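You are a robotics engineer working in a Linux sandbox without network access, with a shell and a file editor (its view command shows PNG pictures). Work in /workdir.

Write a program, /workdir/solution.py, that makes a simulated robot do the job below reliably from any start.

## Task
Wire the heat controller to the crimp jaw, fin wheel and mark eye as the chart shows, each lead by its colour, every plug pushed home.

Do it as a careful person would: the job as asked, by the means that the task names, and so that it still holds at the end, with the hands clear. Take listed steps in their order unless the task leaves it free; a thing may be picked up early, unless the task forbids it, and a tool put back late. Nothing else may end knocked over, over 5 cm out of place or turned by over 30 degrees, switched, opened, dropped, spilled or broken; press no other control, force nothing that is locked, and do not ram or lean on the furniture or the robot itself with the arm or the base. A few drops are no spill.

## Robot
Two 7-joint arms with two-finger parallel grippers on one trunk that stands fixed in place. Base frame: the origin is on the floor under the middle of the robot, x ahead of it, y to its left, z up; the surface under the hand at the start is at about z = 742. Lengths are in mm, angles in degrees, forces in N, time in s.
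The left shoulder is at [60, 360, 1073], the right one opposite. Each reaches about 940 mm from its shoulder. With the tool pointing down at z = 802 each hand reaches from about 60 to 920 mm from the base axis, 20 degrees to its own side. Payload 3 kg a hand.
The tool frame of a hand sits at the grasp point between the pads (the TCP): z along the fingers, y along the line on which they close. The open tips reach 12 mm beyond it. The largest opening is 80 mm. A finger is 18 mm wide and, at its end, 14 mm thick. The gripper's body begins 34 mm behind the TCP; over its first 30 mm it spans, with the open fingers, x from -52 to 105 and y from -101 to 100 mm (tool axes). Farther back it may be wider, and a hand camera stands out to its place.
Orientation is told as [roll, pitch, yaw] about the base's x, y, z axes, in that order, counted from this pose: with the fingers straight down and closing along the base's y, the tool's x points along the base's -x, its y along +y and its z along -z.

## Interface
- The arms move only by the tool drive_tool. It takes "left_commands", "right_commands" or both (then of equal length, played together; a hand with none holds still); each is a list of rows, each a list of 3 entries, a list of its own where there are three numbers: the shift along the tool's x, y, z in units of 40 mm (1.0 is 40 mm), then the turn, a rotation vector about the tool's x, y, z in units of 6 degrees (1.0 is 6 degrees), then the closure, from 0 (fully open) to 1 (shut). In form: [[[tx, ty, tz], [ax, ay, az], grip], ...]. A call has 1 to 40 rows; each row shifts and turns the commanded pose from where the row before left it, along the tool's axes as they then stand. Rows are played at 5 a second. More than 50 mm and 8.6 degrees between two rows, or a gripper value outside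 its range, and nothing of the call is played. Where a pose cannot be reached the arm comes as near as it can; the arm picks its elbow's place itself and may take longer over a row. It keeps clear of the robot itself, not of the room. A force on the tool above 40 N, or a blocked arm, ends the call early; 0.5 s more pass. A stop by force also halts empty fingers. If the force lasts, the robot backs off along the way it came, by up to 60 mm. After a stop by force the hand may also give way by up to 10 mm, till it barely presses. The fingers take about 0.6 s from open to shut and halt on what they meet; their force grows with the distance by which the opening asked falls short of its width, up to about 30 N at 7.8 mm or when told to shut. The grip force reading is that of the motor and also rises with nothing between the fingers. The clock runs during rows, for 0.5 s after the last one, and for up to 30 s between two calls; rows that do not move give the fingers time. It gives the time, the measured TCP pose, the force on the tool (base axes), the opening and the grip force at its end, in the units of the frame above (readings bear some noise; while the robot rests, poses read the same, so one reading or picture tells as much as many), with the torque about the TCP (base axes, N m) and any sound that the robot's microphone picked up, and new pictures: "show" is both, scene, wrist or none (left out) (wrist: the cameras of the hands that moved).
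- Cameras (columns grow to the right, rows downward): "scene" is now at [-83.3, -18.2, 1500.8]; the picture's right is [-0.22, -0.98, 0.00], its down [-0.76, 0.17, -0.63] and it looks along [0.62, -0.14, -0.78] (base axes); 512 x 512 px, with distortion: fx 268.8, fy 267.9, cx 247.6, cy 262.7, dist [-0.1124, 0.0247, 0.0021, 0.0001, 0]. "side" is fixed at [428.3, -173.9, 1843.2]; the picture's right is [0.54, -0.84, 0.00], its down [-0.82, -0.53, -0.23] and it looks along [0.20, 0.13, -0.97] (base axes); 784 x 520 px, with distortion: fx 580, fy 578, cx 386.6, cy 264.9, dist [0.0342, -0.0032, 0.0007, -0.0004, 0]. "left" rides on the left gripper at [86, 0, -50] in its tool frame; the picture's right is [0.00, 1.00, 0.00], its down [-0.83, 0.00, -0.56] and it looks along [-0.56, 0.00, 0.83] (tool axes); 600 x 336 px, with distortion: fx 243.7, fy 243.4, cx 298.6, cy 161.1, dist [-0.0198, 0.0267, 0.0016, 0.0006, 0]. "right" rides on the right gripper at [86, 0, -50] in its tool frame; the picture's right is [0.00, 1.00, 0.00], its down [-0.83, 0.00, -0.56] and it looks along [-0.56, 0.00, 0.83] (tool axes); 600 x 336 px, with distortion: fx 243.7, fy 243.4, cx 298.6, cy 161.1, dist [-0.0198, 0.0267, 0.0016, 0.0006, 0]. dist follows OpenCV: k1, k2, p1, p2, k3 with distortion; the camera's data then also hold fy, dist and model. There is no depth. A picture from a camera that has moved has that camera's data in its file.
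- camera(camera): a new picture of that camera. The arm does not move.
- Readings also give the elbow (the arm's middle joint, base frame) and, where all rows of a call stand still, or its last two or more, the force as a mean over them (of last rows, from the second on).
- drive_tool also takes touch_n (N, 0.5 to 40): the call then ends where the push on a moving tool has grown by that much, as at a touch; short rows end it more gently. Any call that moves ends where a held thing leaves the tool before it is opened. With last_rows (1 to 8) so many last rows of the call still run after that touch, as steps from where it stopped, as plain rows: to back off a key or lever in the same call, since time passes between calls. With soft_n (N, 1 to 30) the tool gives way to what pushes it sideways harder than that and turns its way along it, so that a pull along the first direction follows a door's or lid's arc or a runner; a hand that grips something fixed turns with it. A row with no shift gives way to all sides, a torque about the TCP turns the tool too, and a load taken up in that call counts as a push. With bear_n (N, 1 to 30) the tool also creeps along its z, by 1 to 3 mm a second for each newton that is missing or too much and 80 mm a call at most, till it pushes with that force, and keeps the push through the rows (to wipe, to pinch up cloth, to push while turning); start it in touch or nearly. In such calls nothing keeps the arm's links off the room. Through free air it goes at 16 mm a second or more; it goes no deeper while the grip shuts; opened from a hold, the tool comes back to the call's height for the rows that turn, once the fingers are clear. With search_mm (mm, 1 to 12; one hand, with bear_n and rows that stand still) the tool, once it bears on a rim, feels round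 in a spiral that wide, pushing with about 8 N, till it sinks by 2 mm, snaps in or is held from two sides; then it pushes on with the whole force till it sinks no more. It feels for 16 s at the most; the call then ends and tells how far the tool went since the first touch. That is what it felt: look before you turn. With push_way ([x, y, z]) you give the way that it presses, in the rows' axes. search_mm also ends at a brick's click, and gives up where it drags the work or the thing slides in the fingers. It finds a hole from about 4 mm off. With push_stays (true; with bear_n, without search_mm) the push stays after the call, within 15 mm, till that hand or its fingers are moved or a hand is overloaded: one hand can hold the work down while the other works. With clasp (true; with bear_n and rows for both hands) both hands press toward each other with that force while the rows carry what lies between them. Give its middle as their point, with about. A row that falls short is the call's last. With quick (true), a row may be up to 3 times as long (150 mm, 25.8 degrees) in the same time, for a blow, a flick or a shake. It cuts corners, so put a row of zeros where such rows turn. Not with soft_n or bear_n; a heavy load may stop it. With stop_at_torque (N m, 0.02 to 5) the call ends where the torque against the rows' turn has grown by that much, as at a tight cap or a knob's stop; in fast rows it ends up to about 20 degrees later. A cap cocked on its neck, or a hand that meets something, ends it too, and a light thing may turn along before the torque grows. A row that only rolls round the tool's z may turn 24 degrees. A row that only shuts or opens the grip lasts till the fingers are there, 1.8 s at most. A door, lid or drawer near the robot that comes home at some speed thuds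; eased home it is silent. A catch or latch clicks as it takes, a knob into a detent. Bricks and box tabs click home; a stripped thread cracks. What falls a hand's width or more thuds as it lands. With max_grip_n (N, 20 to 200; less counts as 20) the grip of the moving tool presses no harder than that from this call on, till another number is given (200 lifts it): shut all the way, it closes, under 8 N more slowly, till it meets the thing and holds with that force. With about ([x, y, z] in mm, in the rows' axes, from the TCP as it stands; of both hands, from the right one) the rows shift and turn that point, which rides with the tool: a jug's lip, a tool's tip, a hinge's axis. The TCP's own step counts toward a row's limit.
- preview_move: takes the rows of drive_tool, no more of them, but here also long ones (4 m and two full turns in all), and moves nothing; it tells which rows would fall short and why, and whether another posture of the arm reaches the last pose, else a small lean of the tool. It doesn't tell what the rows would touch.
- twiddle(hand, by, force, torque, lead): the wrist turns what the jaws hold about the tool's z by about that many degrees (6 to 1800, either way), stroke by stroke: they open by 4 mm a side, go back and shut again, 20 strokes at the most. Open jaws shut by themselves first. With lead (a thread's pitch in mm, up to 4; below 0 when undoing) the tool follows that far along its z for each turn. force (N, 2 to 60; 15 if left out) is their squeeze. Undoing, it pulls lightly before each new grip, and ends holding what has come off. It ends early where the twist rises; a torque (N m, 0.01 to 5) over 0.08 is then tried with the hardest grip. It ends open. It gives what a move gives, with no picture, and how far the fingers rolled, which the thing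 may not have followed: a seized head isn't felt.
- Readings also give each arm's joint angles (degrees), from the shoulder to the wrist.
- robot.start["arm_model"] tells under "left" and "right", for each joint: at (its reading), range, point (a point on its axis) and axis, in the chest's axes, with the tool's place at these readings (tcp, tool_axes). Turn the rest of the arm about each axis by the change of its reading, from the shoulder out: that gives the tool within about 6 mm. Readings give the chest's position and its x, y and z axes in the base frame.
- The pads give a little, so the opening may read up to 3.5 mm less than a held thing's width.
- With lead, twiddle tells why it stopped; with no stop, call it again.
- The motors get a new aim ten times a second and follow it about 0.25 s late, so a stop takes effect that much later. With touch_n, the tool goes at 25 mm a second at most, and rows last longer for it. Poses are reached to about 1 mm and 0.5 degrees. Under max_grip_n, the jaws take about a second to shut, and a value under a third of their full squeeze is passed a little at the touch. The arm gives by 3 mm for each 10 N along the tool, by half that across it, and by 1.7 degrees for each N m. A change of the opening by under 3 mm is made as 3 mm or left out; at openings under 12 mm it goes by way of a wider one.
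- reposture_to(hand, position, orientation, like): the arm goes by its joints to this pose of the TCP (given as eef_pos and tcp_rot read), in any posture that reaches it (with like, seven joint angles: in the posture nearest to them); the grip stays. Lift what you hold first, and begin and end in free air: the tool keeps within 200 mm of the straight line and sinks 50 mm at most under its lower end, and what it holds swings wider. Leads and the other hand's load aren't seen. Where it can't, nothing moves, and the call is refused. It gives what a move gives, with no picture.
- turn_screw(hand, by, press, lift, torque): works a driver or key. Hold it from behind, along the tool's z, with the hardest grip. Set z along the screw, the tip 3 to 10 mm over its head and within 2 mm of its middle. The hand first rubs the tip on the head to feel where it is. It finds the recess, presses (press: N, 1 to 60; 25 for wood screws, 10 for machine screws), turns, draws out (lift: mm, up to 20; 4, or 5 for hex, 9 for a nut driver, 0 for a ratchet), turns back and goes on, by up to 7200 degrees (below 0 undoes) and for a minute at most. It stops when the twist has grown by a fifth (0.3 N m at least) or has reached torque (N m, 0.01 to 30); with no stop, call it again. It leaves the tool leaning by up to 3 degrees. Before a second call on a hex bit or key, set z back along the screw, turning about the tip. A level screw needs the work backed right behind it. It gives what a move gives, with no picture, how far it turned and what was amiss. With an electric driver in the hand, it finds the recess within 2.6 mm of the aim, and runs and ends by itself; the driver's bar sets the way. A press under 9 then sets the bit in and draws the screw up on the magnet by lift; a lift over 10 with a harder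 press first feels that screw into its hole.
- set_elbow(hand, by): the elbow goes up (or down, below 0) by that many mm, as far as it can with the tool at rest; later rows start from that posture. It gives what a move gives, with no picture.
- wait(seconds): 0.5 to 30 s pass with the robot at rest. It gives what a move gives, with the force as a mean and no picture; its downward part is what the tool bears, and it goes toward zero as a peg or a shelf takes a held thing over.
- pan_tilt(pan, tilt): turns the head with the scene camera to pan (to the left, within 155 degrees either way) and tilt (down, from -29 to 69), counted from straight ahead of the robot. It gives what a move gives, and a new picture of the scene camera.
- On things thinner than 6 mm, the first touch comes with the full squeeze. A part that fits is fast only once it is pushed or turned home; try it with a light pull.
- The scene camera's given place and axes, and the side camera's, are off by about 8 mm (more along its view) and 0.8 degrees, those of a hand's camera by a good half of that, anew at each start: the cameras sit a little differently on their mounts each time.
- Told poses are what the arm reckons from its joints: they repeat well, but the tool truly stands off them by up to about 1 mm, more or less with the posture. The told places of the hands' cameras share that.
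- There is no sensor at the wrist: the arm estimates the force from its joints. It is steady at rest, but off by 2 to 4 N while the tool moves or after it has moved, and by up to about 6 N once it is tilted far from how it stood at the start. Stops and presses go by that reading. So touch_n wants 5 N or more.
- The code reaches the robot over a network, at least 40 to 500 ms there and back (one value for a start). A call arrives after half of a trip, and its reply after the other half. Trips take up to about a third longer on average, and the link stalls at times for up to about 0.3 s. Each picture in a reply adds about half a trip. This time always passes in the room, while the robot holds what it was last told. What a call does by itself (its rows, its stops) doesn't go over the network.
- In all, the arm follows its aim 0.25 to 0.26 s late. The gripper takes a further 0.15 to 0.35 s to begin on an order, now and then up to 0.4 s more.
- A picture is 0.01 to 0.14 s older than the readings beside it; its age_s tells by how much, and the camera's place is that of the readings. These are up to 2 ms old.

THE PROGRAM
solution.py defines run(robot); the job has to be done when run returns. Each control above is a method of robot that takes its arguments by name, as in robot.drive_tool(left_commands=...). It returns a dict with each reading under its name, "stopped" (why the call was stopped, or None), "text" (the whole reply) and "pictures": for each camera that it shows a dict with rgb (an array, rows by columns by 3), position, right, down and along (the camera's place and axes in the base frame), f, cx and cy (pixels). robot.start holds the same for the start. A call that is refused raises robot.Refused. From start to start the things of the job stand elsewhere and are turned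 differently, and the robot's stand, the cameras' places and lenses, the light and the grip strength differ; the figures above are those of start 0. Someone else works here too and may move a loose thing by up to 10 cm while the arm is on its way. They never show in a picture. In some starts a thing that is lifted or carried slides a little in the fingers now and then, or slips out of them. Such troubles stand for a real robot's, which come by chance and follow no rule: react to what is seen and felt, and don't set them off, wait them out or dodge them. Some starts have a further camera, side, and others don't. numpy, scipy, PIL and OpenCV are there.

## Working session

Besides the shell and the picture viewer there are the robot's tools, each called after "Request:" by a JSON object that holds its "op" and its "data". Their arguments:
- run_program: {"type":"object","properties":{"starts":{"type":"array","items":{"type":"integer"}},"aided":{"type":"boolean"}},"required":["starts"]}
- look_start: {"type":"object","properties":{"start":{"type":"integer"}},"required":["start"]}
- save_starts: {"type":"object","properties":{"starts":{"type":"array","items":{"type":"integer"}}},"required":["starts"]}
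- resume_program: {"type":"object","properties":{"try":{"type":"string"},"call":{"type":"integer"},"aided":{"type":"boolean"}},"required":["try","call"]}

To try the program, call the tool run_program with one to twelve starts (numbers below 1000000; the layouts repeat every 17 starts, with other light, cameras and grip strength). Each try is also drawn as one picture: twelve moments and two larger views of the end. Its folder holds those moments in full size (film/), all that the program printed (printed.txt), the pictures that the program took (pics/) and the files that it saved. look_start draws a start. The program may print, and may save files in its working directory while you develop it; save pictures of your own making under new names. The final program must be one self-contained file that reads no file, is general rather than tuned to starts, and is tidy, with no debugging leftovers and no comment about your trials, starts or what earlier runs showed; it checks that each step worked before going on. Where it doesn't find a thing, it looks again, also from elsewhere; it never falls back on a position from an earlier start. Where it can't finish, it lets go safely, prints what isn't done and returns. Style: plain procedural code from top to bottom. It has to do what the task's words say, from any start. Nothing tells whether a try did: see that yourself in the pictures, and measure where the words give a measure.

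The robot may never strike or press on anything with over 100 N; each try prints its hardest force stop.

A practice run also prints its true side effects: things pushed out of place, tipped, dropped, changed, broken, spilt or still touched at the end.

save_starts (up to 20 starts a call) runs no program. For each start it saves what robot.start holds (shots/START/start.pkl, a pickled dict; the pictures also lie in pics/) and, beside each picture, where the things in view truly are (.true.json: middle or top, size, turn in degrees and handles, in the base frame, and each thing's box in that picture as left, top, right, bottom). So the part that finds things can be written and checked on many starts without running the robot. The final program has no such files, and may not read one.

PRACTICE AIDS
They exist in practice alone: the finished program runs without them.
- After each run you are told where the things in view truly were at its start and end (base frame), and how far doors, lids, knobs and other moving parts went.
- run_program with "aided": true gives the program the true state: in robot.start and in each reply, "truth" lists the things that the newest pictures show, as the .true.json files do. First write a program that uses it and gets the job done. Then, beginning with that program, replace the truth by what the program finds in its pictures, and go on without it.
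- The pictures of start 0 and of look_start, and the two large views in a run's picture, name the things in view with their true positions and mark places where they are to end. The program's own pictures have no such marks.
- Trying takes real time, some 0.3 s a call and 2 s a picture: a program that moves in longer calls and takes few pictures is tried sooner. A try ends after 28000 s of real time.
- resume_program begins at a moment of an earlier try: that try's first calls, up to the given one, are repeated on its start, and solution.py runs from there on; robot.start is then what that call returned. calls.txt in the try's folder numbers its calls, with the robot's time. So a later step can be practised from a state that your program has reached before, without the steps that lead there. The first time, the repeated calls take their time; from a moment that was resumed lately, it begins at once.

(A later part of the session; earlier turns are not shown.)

```bash
cd /workdir/dev && cat src/35_leads.py src/38_move.py
```

```text
# ---------------------------------------------------------------- the leads in a picture

PLUG_RADIUS = 7.0
PLUG_TIP = 28.0
SEATED_DEPTH = 18.0
GRID_STEP = 1.5

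# The range of the warm hues, and the usual hues of red, orange and yellow within it.
WARM = (-28.0, 68.0)
WARM_HUES = np.array([0.5, 17.0, 43.0])

# Zones of a plug, along and across it from its middle: (rear, front, inner, outer, radius, weight).
# The lead's colour is expected where the weight is above 0, and not where it is below.
PLUG_ZONES = ((-15.0, 6.5, 0.0, 3.0, 7.0, 0.3), (-15.0, 6.5, 4.0, 6.5, 7.0, 0.7),
              (-27.0, -17.0, 0.0, 2.6, 3.5, 0.3), (-38.0, -28.0, 0.0, 1.5, 2.2, 0.15),
              (7.5, 19.0, 0.0, 3.0, 6.5, -0.6), (7.5, 19.0, 4.0, 6.0, 6.5, -0.3),
              (-15.0, 6.5, 7.5, 11.0, 0.0, -0.4), (-27.0, -17.5, 5.5, 9.0, 0.0, -0.3))
PLUG_SURE = 0.95
PLUG_POSSIBLE = 0.55


def colour_measures(view):
    """Each pixel's hue and chroma, and from 0 to 1 how surely it is coloured."""
    red, green, blue = np.moveaxis(blur(view["rgb"], 0.5) * (view["white"].mean() / view["white"]), -1, 0)
    a, b = red - (green + blue) / 2, (green - blue) * 0.866
    chroma = np.hypot(a, b)
    saturation = chroma / (np.maximum(np.maximum(red, green), blue) + 4.0)
    return np.degrees(np.arctan2(b, a)), chroma, ramp(saturation, 0.3, 0.5) * ramp(chroma, 6.0, 16.0)


def bench_grid(cell, nearest=-90.0, farthest=400.0):
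    """Points over the bench at the height of a lying plug's axis, so far out from the devices."""
    return plane_grid(row_place(cell, 0.0, 0.0, PLUG_RADIUS), rightward(cell["yaw"]), -ahead(cell["yaw"]),
                      np.arange(-680.0, 700.0, GRID_STEP), np.arange(nearest, farthest, GRID_STEP))


def bench_colour(cell, views):
    """The grey bench's colour as one camera shows it."""
    strips = [rectify(view, view["rgb"], bench_grid(cell, 15.0, 280.0)[:, 190:-150]) for view in views]
    return np.median(np.concatenate([strip[inside] for strip, inside in strips]), axis=0)


def hue_mask(measures, low, high):
    """The share of each pixel that something of a hue within these limits covers."""
    hue, chroma, coloured = measures
    own = (coloured * ramp(np.minimum(hue - low, high - hue), -2.0, 2.0)).astype(np.float32)
    return own * ramp(chroma / (cv2.dilate(chroma * own, np.ones((5, 5))) + 1.0), 0.25, 0.65)


def lead_masks(cell, view, slack=0.0):
    """For each colour, the share of each pixel that such a lead covers; what is thick is judged as a plug, the rest as cable."""
    measures = colour_measures(view)
    scale = view["focal"][0] / (view["place"][2] - cell["bench"])
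    thick = blur((blur(measures[2], 4.0 * scale) > 0.75).astype(np.float32), 4.0 * scale) > 0.05
    first, second = (np.where(thick, *limits) for limits in cell["hue limits"])
    limits = {"green": (95.0, 165.0), "blue": (-165.0, -100.0), "red": (WARM[0], first), "orange": (first, second),
              "yellow": (second, WARM[1])}
    return {colour: hue_mask(measures, low - slack, high + slack) for colour, (low, high) in limits.items()}


def plug_pattern(spacing):
    """Points of the plug's zones, as (along, across, toward the camera), with their weights."""
    points, weights = [], []
    for rear, front, inner, outer, radius, weight in PLUG_ZONES:
        across = np.linspace(inner, outer, int((outer - inner) / spacing) + 2)
        along, across = np.meshgrid(np.linspace(rear, front, int((front - rear) / spacing) + 2),
                                    np.union1d(across, -across))
        rise = np.sqrt(np.maximum(radius ** 2 - across ** 2, 0.0))
        points.append(np.stack([along, across, rise], axis=-1).reshape(-1, 3))
        weights.append(np.full(along.size, weight / along.size))
    return np.concatenate(points), np.concatenate(weights)


def plug_likeness(view, mask, places, yaws, pattern):
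    """How well a level plug at each of these places and yaws explains the mask; 1.45 at best."""
    axis = np.stack([np.cos(np.radians(yaws)), np.sin(np.radians(yaws)), np.zeros(len(yaws))], axis=1)
    side = np.cross(view["place"] - places, axis)
    side /= np.linalg.norm(side, axis=1, keepdims=True)
    frames = np.stack([axis, side, np.cross(axis, side)], axis=1)
    return sample(view, mask, places[:, None] + pattern[0] @ frames) @ pattern[1]


def fit_plug(view, mask, guess):
    """The plug that fits the mask best within some millimetres of a place."""
    span = np.arange(-6.0, 6.1, 2.0)
    x, y, yaws = (values.ravel() for values in np.meshgrid(span, span, np.arange(-180.0, 180.0, 15.0)))
    places = guess + np.stack([x, y, np.zeros(len(x))], axis=1)
    best = np.argmax(plug_likeness(view, mask, places, yaws, plug_pattern(4.0)))
    pattern, start = plug_pattern(1.5), np.append(places[best, :2], yaws[best])
    fit = minimize(lambda v: -plug_likeness(view, mask, np.array([[v[0], v[1], guess[2]]]), v[2:], pattern)[0], start,
                   method="Nelder-Mead", options={"initial_simplex": start + np.vstack([np.zeros(3), np.diag([1.5, 1.5, 7])]),
                                                  "xatol": 0.1, "fatol": 0.002})
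    return {"place": np.append(fit.x[:2], guess[2]), "yaw": wrap(fit.x[2]), "score": -fit.fun}


def find_plugs(view, mask, grid, most):
    """The plugs that a mask shows lying on the grid, doubtful ones too."""
    level, inside = rectify(view, mask, grid)
    thick, found = blur(level * inside, 4.0 / GRID_STEP), []
    for _ in range(most):
        row, column = np.unravel_index(np.argmax(thick), thick.shape)
        if thick[row, column] < 0.62:
            break
        cv2.circle(thick, (int(column), int(row)), int(17.0 / GRID_STEP), 0.0, -1)
        found.append(fit_plug(view, mask, grid[row, column]))
    plugs = []
    for plug in sorted(found, key=lambda plug: -plug["score"]):
        whole = project(view, plug["place"] + np.outer([-30.0, 20.0], ahead(plug["yaw"])))[2].all()
        if whole and plug["score"] > PLUG_POSSIBLE and not any(overlap(plug, other) for other in plugs):
            plugs.append(plug)
    return plugs


def overlap(plug, other, margin=0.0):
    along, across = along_and_across(plug["place"], other["place"], other["yaw"])
    return -34.0 - margin < along < 20.0 + margin and abs(across) < 9.0 + margin


def blot_box(cell, view, image, box):
    """Blacks out a box, given in row measures, in a picture."""
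    corners = np.array([row_place(cell, right, out, up) for right in np.linspace(*box[:, 0], 5)
                        for out in box[:, 1] for up in np.linspace(*box[:, 2], 5)])
    u, v, _ = project(view, corners[(corners - view["place"]) @ view["axes"][2] > 15.0])
    if len(u) > 2:
        cv2.fillConvexPoly(image, cv2.convexHull(np.stack([u, v], axis=1).round().astype(np.int32)), 0.0)


def seated_box(cell, socket):
    right, out, _ = row_measures(cell, socket_place(cell, socket))
    return np.array([[right - 9.0, out, SOCKET_HEIGHT - 8.0], [right + 9.0, out + 46.0, SOCKET_HEIGHT + 8.0]])


def number_pieces(covered, least):
    """A number for each connected piece of a map; 0 for the ground and for specks of fewer cells than least."""
    _, numbers, measures, _ = cv2.connectedComponentsWithStats(covered.astype(np.uint8))
    return numbers * (measures[:, cv2.CC_STAT_AREA] >= least)[numbers]


def bench_part(cell, view):
    """1 in the picture wherever no device shows."""
    part = np.ones_like(view["log"])
    for box in device_boxes(cell):
        blot_box(cell, view, part, box + [[-5.0], [5.0]])
    return part


def learn_hue_limits(cell, views):
    """The hues where red gives way to orange and orange to yellow, each for plugs and for cables, whose shade differs."""
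    samples = []
    for view in views:
        measures = colour_measures(view)
        mask = hue_mask(measures, *WARM) * bench_part(cell, view)
        for plug in find_plugs(view, mask, bench_grid(cell), 16):
            parts = [plane_grid(plug["place"], rightward(plug["yaw"]), ahead(plug["yaw"]), np.arange(-half, half + 0.1),
                                np.arange(rear, front)) for rear, front, half in ((-13.0, 5.0, 4.0), (-60.0, -35.0, 8.0))]
            hues = [sample(view, measures[0], part)[sample(view, mask, part) > 0.9] for part in parts]
            if plug["score"] > PLUG_SURE and min(map(len, hues)) > 10:
                samples.append([np.median(hue) for hue in hues])
    samples, shifts = np.reshape(samples, (-1, 2)), np.arange(-12.0, 12.1, 0.5)
    support = np.sqrt(np.exp(-((samples[:, 0, None, None] - WARM_HUES - shifts[:, None]) / 5.0) ** 2).sum(axis=0)).sum(axis=1)
    usual = WARM_HUES + shifts[np.argmax(support - 0.01 * np.abs(shifts))]
    groups = np.abs(samples[:, :1] - usual).argmin(axis=1)
    hues = np.array([np.median(samples[groups == group], axis=0) if group in groups else [hue, hue]
                     for group, hue in enumerate(usual)])
    return (hues[:-1] + hues[1:]) / 2


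def read_bench(cell, view):
    """What a view shows of the leads: their masks, the places they cover, and the loose plugs."""
    grid, part = bench_grid(cell), bench_part(cell, view)
    sight = {"view": view, "grid": grid, "masks": {}, "maps": {}, "covered": {}, "plugs": []}
    for colour, mask in lead_masks(cell, view).items():
        sight["masks"][colour], loose = mask * part, mask * part
        for socket in cell["seated"] & set(CHART[colour]):
            blot_box(cell, view, loose, seated_box(cell, socket) + [[-4.0], [4.0]])
        level, sight["inside"] = rectify(view, loose, grid)
        sight["maps"][colour] = number_pieces((level > 0.5) & sight["inside"], 8) > 0
        sight["covered"][colour] = grid[sight["maps"][colour]]
        sight["plugs"] += [dict(plug, colour=colour, view=view) for plug in find_plugs(view, loose, grid, 8)]
    return sight


def merge_sights(sights):
    """Several sights as one: each place is taken from the steepest, each plug from the steepest that shows it well."""
    plugs = []
    for plug in sorted((plug for sight in sights for plug in sight["plugs"]),
                       key=lambda plug: np.linalg.norm(plug["place"] - plug["view"]["place"]) - 600.0 * plug["score"]):
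        if not any(other["colour"] == plug["colour"] and other["view"] is not plug["view"] and overlap(plug, other, 6.0)
                   for other in plugs):
            plugs.append(plug)
    grid = sights[0]["grid"]
    ranges = np.array([np.linalg.norm(grid - sight["view"]["place"], axis=2) + 1e4 * ~sight["inside"] for sight in sights])
    covered = {colour: grid[np.choose(ranges.argmin(axis=0), [sight["maps"][colour] for sight in sights])]
               for colour in COLOURS}
    crossings = [crossing for sight, near in zip(sights, ranges < ranges.min(axis=0) + 70.0)
                 for crossing in find_crossings(sight, near)]
    return {"plugs": plugs, "covered": covered, "crossings": crossings}


def find_crossings(sight, part):
    """The lower lead, the upper lead and the place of each crossing: the lower one has a gap, filled by the upper one."""
    numbers = {colour: number_pieces(sight["maps"][colour] & part, 30) for colour in COLOURS}
    for lower in COLOURS:
        pieces = [np.argwhere(numbers[lower] == number) for number in np.unique(numbers[lower])[1:]]
        for piece, other in combinations(pieces, 2):
            gaps, nearest = cKDTree(other).query(piece)
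            best = np.argmin(gaps)
            between = tuple(np.linspace(piece[best], other[nearest[best]], 20).round().astype(int).T)
            filled, upper = max((np.count_nonzero(numbers[upper][between]), upper) for upper in COLOURS if upper != lower)
            if gaps[best] * GRID_STEP < 45.0 and filled > 2:
                yield lower, upper, sight["grid"][between].mean(axis=0)


def trace_cable(sight, plug):
    """Places on the cable behind a plug: each with the yaw toward the plug and its distance along the lead."""
    covered = cKDTree(sight["covered"][plug["colour"]])
    place, yaw, lost, trace = plug["place"] - 26.0 * ahead(plug["yaw"]), plug["yaw"], 0, []
    bends = np.arange(-35.0, 36.0, 5.0)
    for distance in np.arange(34.0, 260.0, 8.0):
        ways = np.array([ahead(yaw + bend) for bend in bends])
        near, far = (covered.query_ball_point(place - reach * ways, 3.0, return_length=True) for reach in (8.0, 15.0))
        best = np.argmax(near + 0.5 * far - 0.03 * np.abs(bends))
        place, yaw = place - 8.0 * ways[best], yaw + bends[best]
        lost = 0 if near[best] >= 4 else lost + 1
        if lost > 4:
            break
        if not lost:
            trace.append({"place": place, "yaw": yaw, "distance": distance})
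    return trace


# ---------------------------------------------------------------- moving

FULL_OPENING = 80.0
WORK_TILT = 45.0
ELBOW_HEIGHT = 1160.0
WORK_POSTURES = ([-70.0, 35.0, 80.0, 130.0, -95.0, 35.0, -100.0], [-30.0, 25.0, 55.0, 125.0, -70.0, 45.0, -110.0])


def box_points(low, high):
    spans = [np.linspace(a, b, int((b - a) / 14.0) + 2) for a, b in zip(low, high)]
    points = np.stack(np.meshgrid(*spans), axis=-1).reshape(-1, 3)
    return points[((points == low) | (points == high)).any(axis=1)]


# The hand's outside in the tool's axes: fingers, body, the plug on its back, camera and wrist.
HAND_POINTS = np.concatenate([
    box_points((-9, -26, -6), (9, 26, 11.5)), box_points((-9, -40, -36), (9, 40, -20)),
    box_points((-20, -100, -115), (20, 100, -36)), box_points((-52, -15, -85), (-28, 15, -50)),
    [(x, y, z) for x, z in ((50, -75), (75.5, -66), (85, -59), (94.5, -52), (103.5, -62), (112.5, -73), (94.5, -88))
     for y in (-16, 0, 16)],
    box_points((-45, -45, -200), (45, 45, -115))])


def fingertip_drop(tilt):
    """How far the fingers' lowest edge lies under the TCP."""
    return 11.5 * np.cos(np.radians(tilt)) + 9.0 * abs(np.sin(np.radians(tilt)))


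def clearance(cell, poses, outside=HAND_POINTS):
    """The least room between the hand and the devices, the seated plugs or what stands behind them."""
    behind = np.array([[-900.0, -400.0, 0.0], [900.0, -100.0, 500.0]])
    boxes = np.array([*device_boxes(cell), behind, *(seated_box(cell, socket) for socket in cell["seated"])])
    least = np.inf
    for pose in [poses[0]] + poses_along(poses[0], poses[1:], 20.0, 10.0):
        place, axes = frame_of(pose)
        points = row_measures(cell, place + outside @ axes.T)[:, None]
        least = min(least, np.maximum(boxes[:, 0] - points, points - boxes[:, 1]).max(axis=2).min())
    return least


def note_reply(cell, reply):
    cell["reply"] = reply
    for hand in HANDS:
        cell["frame"][hand] = told_frame(reply, hand)


def adopt_pose(cell, hand, near_yaw):
    """Takes the pose where a hand has come to rest as its commanded one."""
    cell["aim"][hand], cell["pose"][hand] = cell["frame"][hand], pose_of(cell["frame"][hand], near_yaw)


def height_of(cell, hand):
    return cell["frame"][hand][0][2] - cell["bench"]


def rows_through(cell, hand, goals, stride=35.0, swing=7.0):
    """The rows that take a hand from its commanded pose through the goals, and the pose after each."""
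    place, axes = cell["aim"][hand]
    rows, after = [], []
    for pose in poses_along(cell["pose"][hand], goals, stride, swing):
        goal, goal_axes = frame_of(pose)
        twist = Rotation.from_matrix(axes.T @ goal_axes).as_rotvec(degrees=True)
        count = int(np.linalg.norm(twist) / (swing + 1.5)) + 1
        for share in np.arange(count, 0, -1):
            shift = (goal - place) / share
            rows.append([(axes.T @ shift / 40.0).tolist(), (twist / count / 6.0).tolist(), cell["closure"][hand]])
            place, axes = place + shift, axes @ Rotation.from_rotvec(twist / count, degrees=True).as_matrix()
            after.append(pose)
    return rows, after


def drive(cell, ways, opening=None, stride=35.0, look=False, pressing=False, **options):
    """Leads each hand through its goals, feeling its way if it starts low. Tells whether they all got there."""
    plans = {}
    for hand, goals in ways.items():
        if height_of(cell, hand) < 100.0 and not pressing:
            options.setdefault("touch_n", 20.0)
        if opening is not None:
            cell["closure"][hand] = 1.0 - opening / FULL_OPENING
        plans[hand] = rows_through(cell, hand, goals, stride)
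    count = max(len(rows) for rows, _ in plans.values()) + 2 * look
    for hand, (rows, after) in plans.items():
        after += [after[-1]] * (count - len(rows))
        rows += [[[0, 0, 0], [0, 0, 0], cell["closure"][hand]]] * (count - len(rows))
    for first in range(0, count, 40):
        last = min(first + 40, count)
        if look and last == count:
            options["show"] = "wrist"
        reply = cell["robot"].drive_tool(**{hand + "_commands": rows[first:last] for hand, (rows, _) in plans.items()},
                                         **options)
        note_reply(cell, reply)
        arrived = not reply["stopped"]
        for hand, (_, after) in plans.items():
            place, axes = cell["frame"][hand]
            goal, goal_axes = frame_of(after[last - 1])
            miss = max(np.linalg.norm(goal - place), 1.3 * angle_between(goal_axes, axes))
            if reply["stopped"] or (miss > 1.6 and not pressing):
                nearest = min(after[first:last], key=lambda pose: np.linalg.norm(pose[:3] - place)
                              + angle_between(frame_of(pose)[1], axes))
                adopt_pose(cell, hand, nearest[3])
                arrived = arrived and miss < 4.0
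            else:
                cell["aim"][hand], cell["pose"][hand] = (goal, goal_axes), after[last - 1]
        if not arrived:
            return False
    return True


def set_opening(cell, hand, opening):
    """Works the fingers with the hand at rest, and gives the opening that they came to."""
    cell["closure"][hand] = 1.0 - opening / FULL_OPENING
    reached = np.inf
    for _ in range(3):
        note_reply(cell, cell["robot"].drive_tool(**{hand + "_commands": [[[0, 0, 0], [0, 0, 0], cell["closure"][hand]]]}))
        before, reached = reached, cell["reply"][hand + "_opening"]
        if abs(reached - opening) < 2.0 or abs(reached - before) < 0.3:
            break
    return reached


def in_reach(cell, hand, goals):
    rows, _ = rows_through(cell, hand, goals, stride=150.0, swing=25.0)
    try:
        return "every row is in reach" in cell["robot"].preview_move(**{hand + "_commands": rows[:40]})["text"]
    except cell["robot"].Refused:
        return False


def take_posture(cell, hand, pose):
    """Brings an arm by its joints into the posture with the elbow out, in which it can work low and leaning."""
    if height_of(cell, hand) < 170.0:
        return False
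    place, axes = frame_of(pose)
    angles = Rotation.from_matrix(axes @ TOOL_DOWN).as_euler("xyz", degrees=True)
    for joints in WORK_POSTURES:
        try:
            note_reply(cell, cell["robot"].reposture_to(hand=hand, position=place.tolist(), orientation=angles.tolist(),
                                                        like=joints))
        except cell["robot"].Refused:
            continue
        adopt_pose(cell, hand, pose[3])
        return np.linalg.norm(cell["frame"][hand][0] - place) < 5.0
    return False


def lower_elbow(cell, hand):
    """Brings an elbow that has crept up back down, the tool at rest. Tells whether it stands outward, as it should."""
    shoulder, elbow = SHOULDERS[HANDS.index(hand)], np.array(cell["reply"][hand + "_elbow"])
    outward = -SIDE[hand] * (elbow - shoulder) @ rightward(bearing(cell["frame"][hand][0] - shoulder))
    if outward > 40.0 and elbow[2] > ELBOW_HEIGHT + 35.0:
        try:
            note_reply(cell, cell["robot"].set_elbow(hand=hand, by=float(ELBOW_HEIGHT - elbow[2])))
        except cell["robot"].Refused:
            return False
    return outward > 40.0


def view_of(cell, hand):
    """The picture that came with the last reply, or else a new one."""
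    picture = (cell["reply"].get("pictures") or {}).get(hand) or cell["robot"].camera(camera=hand)["pictures"][hand]
    return dict(make_view(picture, cell["mount"][hand]), white=cell["white"][hand])
```

```bash
cd /workdir/dev && cat src/40_grip.py src/45_plan.py
```

```text
# ---------------------------------------------------------------- choosing a grip

GRIP_BACK = 6.5
GRIP_RISE = 9.0
PLUG_OPENING = 21.0
CABLE_OPENING = 15.0
FREE_OPENING = 26.0
CARRY_RISE = 85.0
LOOK_GAP = 40.0
LEAD_SPAN = 450.0


def note_failure(cell, colour, place, kind, weight=1.0):
    cell["failures"].append({"colour": colour, "place": place, "kind": kind, "weight": weight})


def failures_at(cell, colour, place, kind):
    return sum(failure["weight"] for failure in cell["failures"]
               if (failure["colour"], failure["kind"]) == (colour, kind) and np.linalg.norm(failure["place"][:2] - place[:2]) < 14.0)


def things_in_the_way(sight, plug):
    """The places around a plug that cables cover, which of them are of its own lead, and those that other plugs cover."""
    cables = np.concatenate(list(sight["covered"].values()))
    own = np.concatenate([np.full(len(places), colour == plug["colour"]) for colour, places in sight["covered"].items()])
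    along, across = along_and_across(cables, plug["place"], plug["yaw"])
    around = (along < -30.0) | (along > 12.0) | (np.abs(across) > 10.5)
    along, across = (values.reshape(-1, 1) for values in np.meshgrid(np.arange(-22.0, 27.0, GRID_STEP),
                                                                     np.arange(-6.0, 6.1, GRID_STEP)))
    plugs = [other["place"] + along * ahead(other["yaw"]) + across * rightward(other["yaw"])
             for other in sight["plugs"] if other is not plug and other["score"] > PLUG_SURE]
    return {"cables": cables[around], "own": own[around], "plugs": np.concatenate(plugs + [np.zeros((0, 3))])}


def crowding(things, pose, opening):
    """The area of cables and plugs that the hand would come down on, or catch besides what it is to grip."""
    lean = abs(pose[4]) / WORK_TILT
    along, across = along_and_across(things["cables"], pose[:3], pose[3])
    under = (np.abs(along - 2.0 * lean) < 11.0 - 4.5 * lean) & (np.abs(across) < opening / 2 + 14.5)
    under &= ~things["own"] | (np.abs(across) >= 4.5)
    along, across = along_and_across(things["plugs"], pose[:3], pose[3])
    beside = (np.abs(along - 2.0 * lean) < 11.0 + 2.0 * lean) & (np.abs(across) < opening / 2 + 14.5)
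    behind = (lean > 0.9) & (np.abs(along + 72.0) < 6.0) & (np.abs(across) < 15.0)
    return (under.sum() + 2 * beside.sum() + behind.sum()) * GRID_STEP ** 2


def grip_pose(cell, plug):
    place = plug["place"] - GRIP_BACK * ahead(plug["yaw"]) + GRIP_RISE * UP
    return pose_at(place, cell["yaw"] + wrap(plug["yaw"] - cell["yaw"]), WORK_TILT)


def socket_pose(cell, socket, gap):
    """The hand's pose with the held plug's tip this far before the socket."""
    place = socket_place(cell, socket) - (gap + PLUG_TIP + GRIP_BACK) * ahead(cell["yaw"])
    return pose_at((*place[:2], cell["bench"] + SOCKET_HEIGHT + GRIP_RISE), cell["yaw"], WORK_TILT)


def carry_way(cell, grip, socket):
    """The poses from a grip to the place before the socket, or None if the hand has no room for them."""
    goal = socket_pose(cell, socket, LOOK_GAP)
    tip = np.array([(GRIP_BACK + PLUG_TIP) * ahead(grip[3]) - GRIP_RISE * UP]) @ frame_of(grip)[1]
    for back in (0.0, 35.0, 70.0):
        lifted = shifted(grip, CARRY_RISE * UP)
        way = [lifted, shifted(lifted, -back * ahead(cell["yaw"])), shifted(goal, (lifted[2] - goal[2]) * UP), goal]
        if clearance(cell, [grip] + way) > 4.0 and clearance(cell, way[1:], tip) > 14.0:
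            return way
    return None


def ready_to_plug(cell, sight, plug, socket):
    """Whether a plug can be taken as it lies and brought straight to its socket; less room will do once shifts were tried."""
    grip, leeway = grip_pose(cell, plug), 14.0 + 20.0 * len(cell["shifts"][plug["colour"]])
    return (plug["score"] > PLUG_SURE and failures_at(cell, plug["colour"], plug["place"], "plug") < 1.0
            and abs(grip[3] - cell["yaw"]) < 85.0 and crowding(things_in_the_way(sight, plug), grip, PLUG_OPENING) < leeway
            and carry_way(cell, grip, socket) is not None)


def holding_cost(cell, things, plug, hold):
    """What speaks against a hold: its distance from the plug, earlier tries, and another cable that runs in under it."""
    along, across = along_and_across(things["cables"][~things["own"]], hold["place"], hold["yaw"])
    shared = ramp(np.abs(along), 40.0, 15.0) @ ramp(np.abs(across), 9.0, 5.0) * GRID_STEP ** 2
    return (np.interp(abs(hold["distance"] - 5.0), (0.0, 100.0, 260.0), (0.0, 100.0, 150.0))
            + 120.0 * failures_at(cell, plug["colour"], hold["place"], "hold") + 3.0 * shared * (hold["distance"] > 30.0))


def laying_cost(cell, plug, hold, laid):
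    """What speaks against bringing a hold to this pose: the bench's edge, a seated other end, or a cable left slack."""
    anchors = [socket_place(cell, socket) for socket in CHART[plug["colour"]] if socket in cell["seated"]]
    taut = any(np.linalg.norm(laid[:3] - anchor) > LEAD_SPAN - hold["distance"] for anchor in anchors)
    drawn = np.linalg.norm(laid[:3] - plug["place"]) - hold["distance"]
    return (200.0 * taut + 200.0 * ramp(row_measures(cell, laid[:3])[1], 280.0, 360.0)
            + 80.0 * ramp(hold["distance"], 70.0, 130.0) * ramp(drawn, 100.0, 0.0))


def shifting_carry(cell, plug, way, crossed):
    """The poses from a grip to where the plug is laid; it is first drawn back from under cables and from the devices."""
    grip, laid, hold = way["grip"], way["laid"], way["hold"]
    lift = (55.0 + 0.4 * np.clip(hold["distance"], 0.0, 80.0)) * UP
    draw = 45.0 * (crossed or hold["distance"] > 100.0)
    back = max(75.0 - row_measures(cell, plug["place"])[1] - draw, 0.0)
    drawn = shifted(grip, 10.0 * UP - draw * ahead(hold["yaw"]) - back * ahead(cell["yaw"]))
    return [shifted(grip, 8.0 * UP), drawn, shifted(drawn, lift), shifted(laid, lift), shifted(laid, 14.0 * UP)]


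def shifting_ways(cell, sight, plug, spot):
    """Ways to take a plug by its body or its cable from above and lay it at the spot, the best first."""
    things, ways = things_in_the_way(sight, plug), []
    holds = [{"place": plug["place"] - distance * ahead(plug["yaw"]), "yaw": plug["yaw"], "distance": distance}
             for distance in (5.0, 10.0, 0.0, -11.0) if plug["score"] > PLUG_SURE]
    for hold in holds + [hold for hold in trace_cable(sight, plug) if hold["distance"] > 36.0]:
        opening, gap, weight = (CABLE_OPENING, 0.6, 4.0) if hold["distance"] > 30.0 else (PLUG_OPENING, 1.6, 1.5)
        detours = (0.0, 35.0, -35.0, 70.0, -70.0) if hold["distance"] > 100.0 else (0.0,)
        for flip, tilt in product((0.0, 180.0, -180.0), (20.0, 0.0, 35.0, -20.0)):
            turned = wrap(hold["yaw"] - cell["yaw"]) + flip
            grip = pose_at((*hold["place"][:2], cell["bench"] + fingertip_drop(tilt) + gap), cell["yaw"] + turned, tilt)
            cost = holding_cost(cell, things, plug, hold) + weight * crowding(things, grip, opening) + 0.5 * abs(tilt - 15.0)
            for detour in detours if abs(turned) < 230.0 else ():
                swing = wrap(spot["yaw"] - plug["yaw"]) + detour
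                laid = pose_at(spot["place"] + turn("z", swing) @ (grip[:3] - plug["place"]), grip[3] + swing, tilt)
                ways.append({"cost": cost + 0.2 * np.abs([turned, flip, detour]).sum() + laying_cost(cell, plug, hold, laid),
                             "grip": grip, "laid": laid, "opening": opening, "hold": hold})
    along, across = along_and_across(things["cables"], plug["place"], plug["yaw"])
    crossed = np.sum((along > -25.0) & (along < 30.0) & (np.abs(across) < 15.0)) > 8
    for way in sorted(ways, key=lambda way: way["cost"]):
        if clearance(cell, [way["grip"], shifted(way["grip"], 150.0 * UP)]) > 5.0:
            way["carry"] = shifting_carry(cell, plug, way, crossed)
            if clearance(cell, way["carry"] + [way["laid"]]) > 4.0:
                yield way


# ---------------------------------------------------------------- planning the order

# Here places are complex numbers: to the right along the row of devices, and toward them.
# A lead lies like two stiff legs that meet in a bend. Its state has a bit for each seated end,
# and a move, given as (state, end), seats one more.
LEG = 228.0
BEND_WIDTH = 62.0
MOVES = ((0, 0), (0, 1), (1, 1), (2, 0))
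STATES = np.arange(4 ** len(CHART))
LEAD_STATES = STATES[:, None] >> 2 * np.arange(len(CHART)) & 3
BLOCKED_COST = 2.5
SWEPT_COST = 0.7
DRAG_COSTS = np.array([[2.5, 2.5], [0.9, 2.0], [2.0, 0.9], [0.4, 0.4]])
TWIST_COST = 2.0
WEAVE_COST = 2.5
UNWEAVE_GAIN = 12.0
FENCE_COST = 6.0
SHIFT_COST = 1.4


def flat(cell, points):
    measures = row_measures(cell, points)
    return measures[..., 0] - 1j * measures[..., 1]


def unit(value):
    return value / (abs(value) + 1e-9)


def leg_points(lay):
    """Points on each leg, from the plug's tip to the middle of the bend."""
    ends, heads, bend, share = lay["ends"][:, None], lay["heads"][:, None], lay["bend"], np.linspace(0.0, 1.0, 14)
    beside = bend + BEND_WIDTH * unit(np.sum(ends - bend)) * np.array([[1j], [-1j]])
    cable = ((1 - share) ** 3 * (ends - 28.0 * heads) + 3 * share * (1 - share) ** 2 * (ends - 90.0 * heads)
             + 3 * share ** 2 * (1 - share) * beside + share ** 3 * bend)
    return np.hstack([ends + heads * np.array([26.0, 10.0 + 5j, 10.0 - 5j, -10.0 + 5j, -10.0 - 5j]), cable])


def carry_end(lay, end, goal, seated, give):
    """How a lead lies once one end is brought to a goal, and the points that it sweeps on the way."""
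    ends, heads, bend, swept = lay["ends"].copy(), lay["heads"].copy(), lay["bend"], []
    for place in np.linspace(ends[end], goal, 7)[1:]:
        ends[end] = place
        for _ in range(3):
            bend = place + LEG * unit(bend - place)
            miss = (LEG - abs(bend - ends[1 - end])) * unit(bend - ends[1 - end])
            bend, ends[1 - end] = bend + (1 - give) * miss, ends[1 - end] - give * miss
        swept.append(bend + np.outer(ends - bend, [0.0, 0.15, 0.3, 0.45]))
    if give:
        heads[1 - end] *= unit((ends[1 - end] - bend) / (lay["ends"][1 - end] - lay["bend"])) ** 0.8
    heads[end] = 1j if seated else 1j * unit((goal - bend) / 1j) ** 0.9
    return {"ends": ends, "heads": heads, "bend": bend}, np.ravel(swept[1:])


def hindrance(takes, points, softness):
    """From 0 to 1, how much the points are in the way of taking each plug, given as its place and heading."""
    local = (points - takes[0][:, None]) / takes[1][:, None]
    gaps = np.hypot(np.maximum(np.abs(local.real - 5.0) - 21.0, 0.0), np.maximum(np.abs(local.imag) - 22.0, 0.0))
    return 1.0 - ramp(gaps.min(axis=1, initial=999.0), 0.0, softness)


def strain(lay, end, goal):
    """The cost of bringing an end to a goal past the other leg, or of shoving it back along its own: either twists the lead."""
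    spread = (1 - 2 * end) * np.angle((goal - lay["bend"]) / (lay["ends"][1 - end] - lay["bend"]), deg=True)
    return TWIST_COST * (ramp(spread, 10.0, -6.0) + ramp(LEG - abs(goal - lay["bend"]), 40.0, 130.0))


def foresee(cell, lead):
    """Adds to a lead what each of its moves takes, sweeps and costs, and where it lies in each state."""
    lays, sweeps = {0: lead["lay"]}, []
    for state, end in MOVES:
        give = 0.0 if (state | lead["state"]) >> 1 - end & 1 else 0.05
        lays[state | 1 << end], swept = carry_end(lays[state], end, lead["homes"][end], True, give)
        sweeps.append(swept)
    takes = np.array([(lays[state]["ends"][end], lays[state]["heads"][end]) for state, end in MOVES]).T
    legs = np.array([leg_points(lays[state]) for state in range(4)])
    overhangs = [np.add.outer([lead["homes"][end] + 14j for end in (0, 1) if state >> end & 1], np.arange(-90.0, 91.0, 30.0)).ravel()
                 for state in range(4)]
    points = [np.append(lead["seen"] if state == lead["state"] and len(lead["seen"]) else legs[state], overhangs[state])
              for state in range(4)]
    faces = np.concatenate([np.arange(low[0] - 15.0, high[0] + 25.0, 20.0) - 1j * (high[1] - 6.0) for low, high in device_boxes(cell)])
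    own = np.array([hindrance(takes[:, [move]], np.concatenate([legs[state][1 - end, :12], overhangs[state], faces]), 20.0)[0]
                    for move, (state, end) in enumerate(MOVES)])
    own = np.maximum(own, ramp(100.0 * np.abs(takes[1].real) - 17.0 * takes[1].imag + takes[0].imag, -45.0, -5.0))
    own += ramp(np.abs(np.angle(takes[1] / 1j, deg=True)), 55.0, 115.0)
    own += 0.4 * ramp(np.abs(takes[0][:, None] - flat(cell, SHOULDERS)).min(axis=1), 550.0, 470.0)
    for move, (state, end) in enumerate(MOVES):
        if lead["awkward"][end] and abs(takes[0, move] - lead["lay"]["ends"][end]) < 20.0:
            own[move] = max(own[move], 1.0 if state == lead["state"] else 0.5)
        elif state == lead["state"] and len(lead["seen"]):
            own[move] = 0.0
    own = BLOCKED_COST * own + [strain(lays[state], end, lead["homes"][end]) * (state == 0) for state, end in MOVES]
    return dict(lead, takes=takes, sweeps=sweeps, legs=legs, points=points, own=own)


def drag(lead, before, after, other):
    """What it costs, in each state of another lead, to move a lead's legs: whatever lies on them goes along."""
    gaps = np.abs(before.reshape(-1, 1, 1, 1) - other["legs"]).min(axis=3)
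    sideways = np.abs(before[:, :, None] - after[:, None]).min(axis=2)
    shares = ramp(gaps, 36.0, 16.0) * ramp(0.7 * sideways + 0.3 * np.abs(after - before), 20.0, 110.0).reshape(-1, 1, 1)
    on_top = (np.arange(4)[:, None] & ~other["state"]) >> np.arange(2) & 1 | (other["colour"] in lead["under"])
    return (shares.max(axis=0) * on_top * DRAG_COSTS).sum(axis=1)


def clash(lead, other):
    """What each move of a lead costs on account of another lead, in each of that one's states."""
    costs = np.stack([BLOCKED_COST * hindrance(lead["takes"], points, 8.0 if state == other["state"] else 22.0)
                      for state, points in enumerate(other["points"])], axis=1)
    swept = np.stack([SWEPT_COST * hindrance(other["takes"], points, 10.0) for points in lead["sweeps"]])
    for move, (state, end) in enumerate(MOVES):
        costs[:, state] += swept[:, move]
        costs[move] += drag(lead, lead["legs"][state], lead["legs"][state | 1 << end], other)
    left, right = other["homes"].real
    if left < lead["homes"][0].real and lead["homes"][1].real < right:
        costs[:, 3] += FENCE_COST * ramp(right - left, 150.0, 360.0) ** 3
    return costs


def order_costs(leads, clashes):
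    """For each end of each lead: the cost of the whole job if it is seated next and the rest in the best order."""
    steps = np.full((len(leads), 2, len(STATES)), np.inf)
    for index, lead in enumerate(leads):
        costs = lead["own"][:, None] + sum(clashes[index, other][:, LEAD_STATES[:, other]]
                                           for other in range(len(leads)) if other != index)
        for move, (state, end) in enumerate(MOVES):
            np.copyto(steps[index, end], costs[move], where=LEAD_STATES[:, index] == state)
    after = STATES | 1 << np.arange(2 * len(leads)).reshape(-1, 2, 1)
    rest = np.zeros(len(STATES))
    for _ in range(2 * len(leads)):
        totals = steps + rest[after]
        rest = np.append(totals.min(axis=(0, 1))[:-1], 0.0)
    return totals[..., sum(lead["state"] << 2 * index for index, lead in enumerate(leads))]


def model_lead(cell, overview, colour):
    """A lead as the overview shows it: its left end goes to its left socket. An end that isn't seen counts as done."""
    sockets = sorted(CHART[colour], key=lambda socket: flat(cell, socket_place(cell, socket)).real)
    homes = np.array([flat(cell, socket_place(cell, socket)) - 1j * SEATED_DEPTH for socket in sockets])
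    free = [end for end in (0, 1) if sockets[end] not in cell["seated"]]
    found = sorted((plug for plug in overview["plugs"] if plug["colour"] == colour),
                   key=lambda plug: 0.15 * failures_at(cell, colour, plug["place"], "look") - plug["score"])[:len(free)]
    found.sort(key=lambda plug: flat(cell, plug["place"] - 60.0 * ahead(plug["yaw"])).real)
    plugs, ends, heads, awkward = dict(zip(free, found)), homes.copy(), np.array([1j, 1j]), [False, False]
    alone = {"covered": {colour: overview["covered"][colour]}, "plugs": found}
    for end, plug in plugs.items():
        ends[end], heads[end] = flat(cell, plug["place"]), 1j * np.exp(1j * np.radians(plug["yaw"] - cell["yaw"]))
        awkward[end] = not ready_to_plug(cell, alone, plug, sockets[end])
    seen = flat(cell, overview["covered"][colour][::3])
    spans = np.abs(seen[:, None] - ends)
    bends = np.append(seen[spans.max(axis=1) < LEG + 40.0], np.mean(ends - 0.7 * LEG * heads))
    seen = seen[spans.sum(axis=1) < 2 * LEG + 90.0]
    bend = bends[np.argmax(np.abs(bends[:, None] - ends).min(axis=1))]
    for end in (0, 1, 0, 1):
        bend = ends[end] + LEG * unit(bend - ends[end])
    return {"colour": colour, "sockets": sockets, "homes": homes, "plugs": plugs, "awkward": awkward, "seen": seen,
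            "state": sum(1 << end for end in (0, 1) if end not in plugs), "lay": {"ends": ends, "heads": heads, "bend": bend},
            "under": [upper for lower, upper, _ in overview["crossings"] if lower == colour]}


def weaves_at(cell, leads, crossings, lead, end):
    """The loose plugs whose leg crosses this end's, each with the crossing nearest to the plugs and the cost of passing it.

    To pass over such a plug from below twists the two leads together; to do so from above undoes a twist.
    """
    for other in leads:
        legs = np.array([one["legs"][one["state"]] for one in (lead, other)])
        met = [(flat(cell, place), upper == lead["colour"]) for lower, upper, place in crossings
               if {lower, upper} == {lead["colour"], other["colour"]}
               and np.abs(legs - flat(cell, place)).min(axis=(1, 2)).max() < 45.0]
        if met:
            place, above = min(met, key=lambda each: np.abs(legs[..., 0] - each[0]).min(axis=1).sum())
            own, theirs = np.abs(legs - place).min(axis=2).argmin(axis=1)
            if own == end and theirs in other["plugs"] and not all(on_top for _, on_top in met):
                gain = UNWEAVE_GAIN * ramp(len(cell["shifts"][lead["colour"]]), 4.0, 1.0)
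                yield other["lay"]["ends"][theirs], place, -gain if above else WEAVE_COST


def weaving_cost(weaves, start, goal):
    total = 0.0
    for plug, crossing, cost in weaves:
        before, after = ((np.array([start, goal]) - plug) / unit(plug - crossing)).imag
        total += cost * ramp(-np.sign(before) * after, 0.0, 45.0)
    return total


def shifts_of(cell, leads, clashes, index, end):
    """The spots that a loose plug might be moved to, each with the cost of the whole job by way of it."""
    lead, others = leads[index], [other for other in range(len(leads)) if other != index]
    here, sibling, loose = lead["lay"]["ends"][end], lead["lay"]["ends"][1 - end], 1 - end in lead["plugs"]
    hindered = sum(hindrance(lead["takes"], leads[other]["points"][leads[other]["state"]], 8.0) for other in others)
    tried = flat(cell, np.reshape(cell["shifts"][lead["colour"]], (-1, 3)))
    effort = SHIFT_COST + 0.5 * min(hindered[MOVES.index((lead["state"], end))], 1.0)
    effort += 0.2 * len(tried) + 0.15 * sum(map(len, cell["shifts"].values()))
    for spot in np.add.outer(here.real + np.arange(-240.0, 241.0, 24.0), -1j * np.arange(75.0, 200.0, 28.0)).ravel():
        if abs(spot - sibling) > 380.0 or abs(spot.real) > 470.0 or (spot - sibling).real * (2 * end - 1) < 20.0:
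            continue
        lay, swept = carry_end(lead["lay"], end, spot, False, 0.05 * loose)
        turned = abs(np.angle(lay["heads"][end] / lead["lay"]["heads"][end], deg=True))
        if abs(spot - here) < 40.0 and not (lead["awkward"][end] and turned > 30.0):
            continue
        awkward = [flag and other != end for other, flag in enumerate(lead["awkward"])]
        trial = list(leads)
        trial[index] = foresee(cell, dict(lead, lay=lay, awkward=awkward, seen=[]))
        changed = dict(clashes)
        cost = effort + abs(spot - here) / 400.0 + ramp(-lay["bend"].imag, 320.0, 420.0)
        cost += 0.7 * np.exp(-(np.abs(tried - spot) / 40.0) ** 2).sum() + strain(lead["lay"], end, spot)
        for other in others:
            changed[index, other], changed[other, index] = clash(trial[index], leads[other]), clash(dict(leads[other], under=[lead["colour"]]), trial[index])
            lying = [state == leads[other]["state"] for state, _ in MOVES]
            cost += SWEPT_COST * hindrance(leads[other]["takes"][:, lying], swept, 10.0).sum()
            cost += drag(lead, lead["legs"][lead["state"]], trial[index]["legs"][lead["state"]], leads[other])[leads[other]["state"]]
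            cost += 1.5 * hindrance(np.array([[spot], [lay["heads"][end]]]), leads[other]["points"][leads[other]["state"]], 25.0)[0]
        place = row_place(cell, spot.real, -spot.imag, PLUG_RADIUS)
        yield cost + order_costs(trial, changed).min(), {"place": place, "yaw": cell["yaw"] + 0.6 * np.angle(lay["heads"][end] / 1j, deg=True)}


def choose_move(cell, overview):
    """The plug to deal with next, its socket, and the spot to move it to first if that pays; None if none is seen."""
    leads = [foresee(cell, model_lead(cell, overview, colour)) for colour in COLOURS]
    clashes = {(index, other): clash(lead, leads[other]) for index, lead in enumerate(leads)
               for other in range(len(leads)) if other != index}
    costs = order_costs(leads, clashes)
    ends = [(index, end, plug, lead["sockets"][end]) for index, lead in enumerate(leads) for end, plug in lead["plugs"].items()]
    sight = dict(overview, plugs=[plug for _, _, plug, _ in ends])
    moves = []
    for index, end, plug, socket in ends:
        lead = leads[index]
        weaves, here = list(weaves_at(cell, leads, overview["crossings"], lead, end)), lead["lay"]["ends"][end]
        if ready_to_plug(cell, sight, plug, socket):
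            cost = costs[index, end] - 0.05 * bool(lead["state"])
            moves.append((cost + weaving_cost(weaves, here, lead["homes"][end]), plug, socket, None))
        if weaves or min((move[0] for move in moves), default=np.inf) > SHIFT_COST + 0.2:
            cost, spot = min(((cost + weaving_cost(weaves, here, flat(cell, spot["place"])), spot)
                              for cost, spot in shifts_of(cell, leads, clashes, index, end)),
                             key=lambda shift: shift[0], default=(np.inf, None))
            if lead["awkward"][end] and lead["state"]:
                # This plug has to be moved sooner or later, so nothing is saved by putting that off.
                cost = min(cost, costs[index, end] + 0.5 + 0.4 * len(cell["shifts"][lead["colour"]]))
            if spot:
                moves.append((cost, plug, socket, spot))
    return min(moves, key=lambda move: move[0])[1:] if moves else None
```

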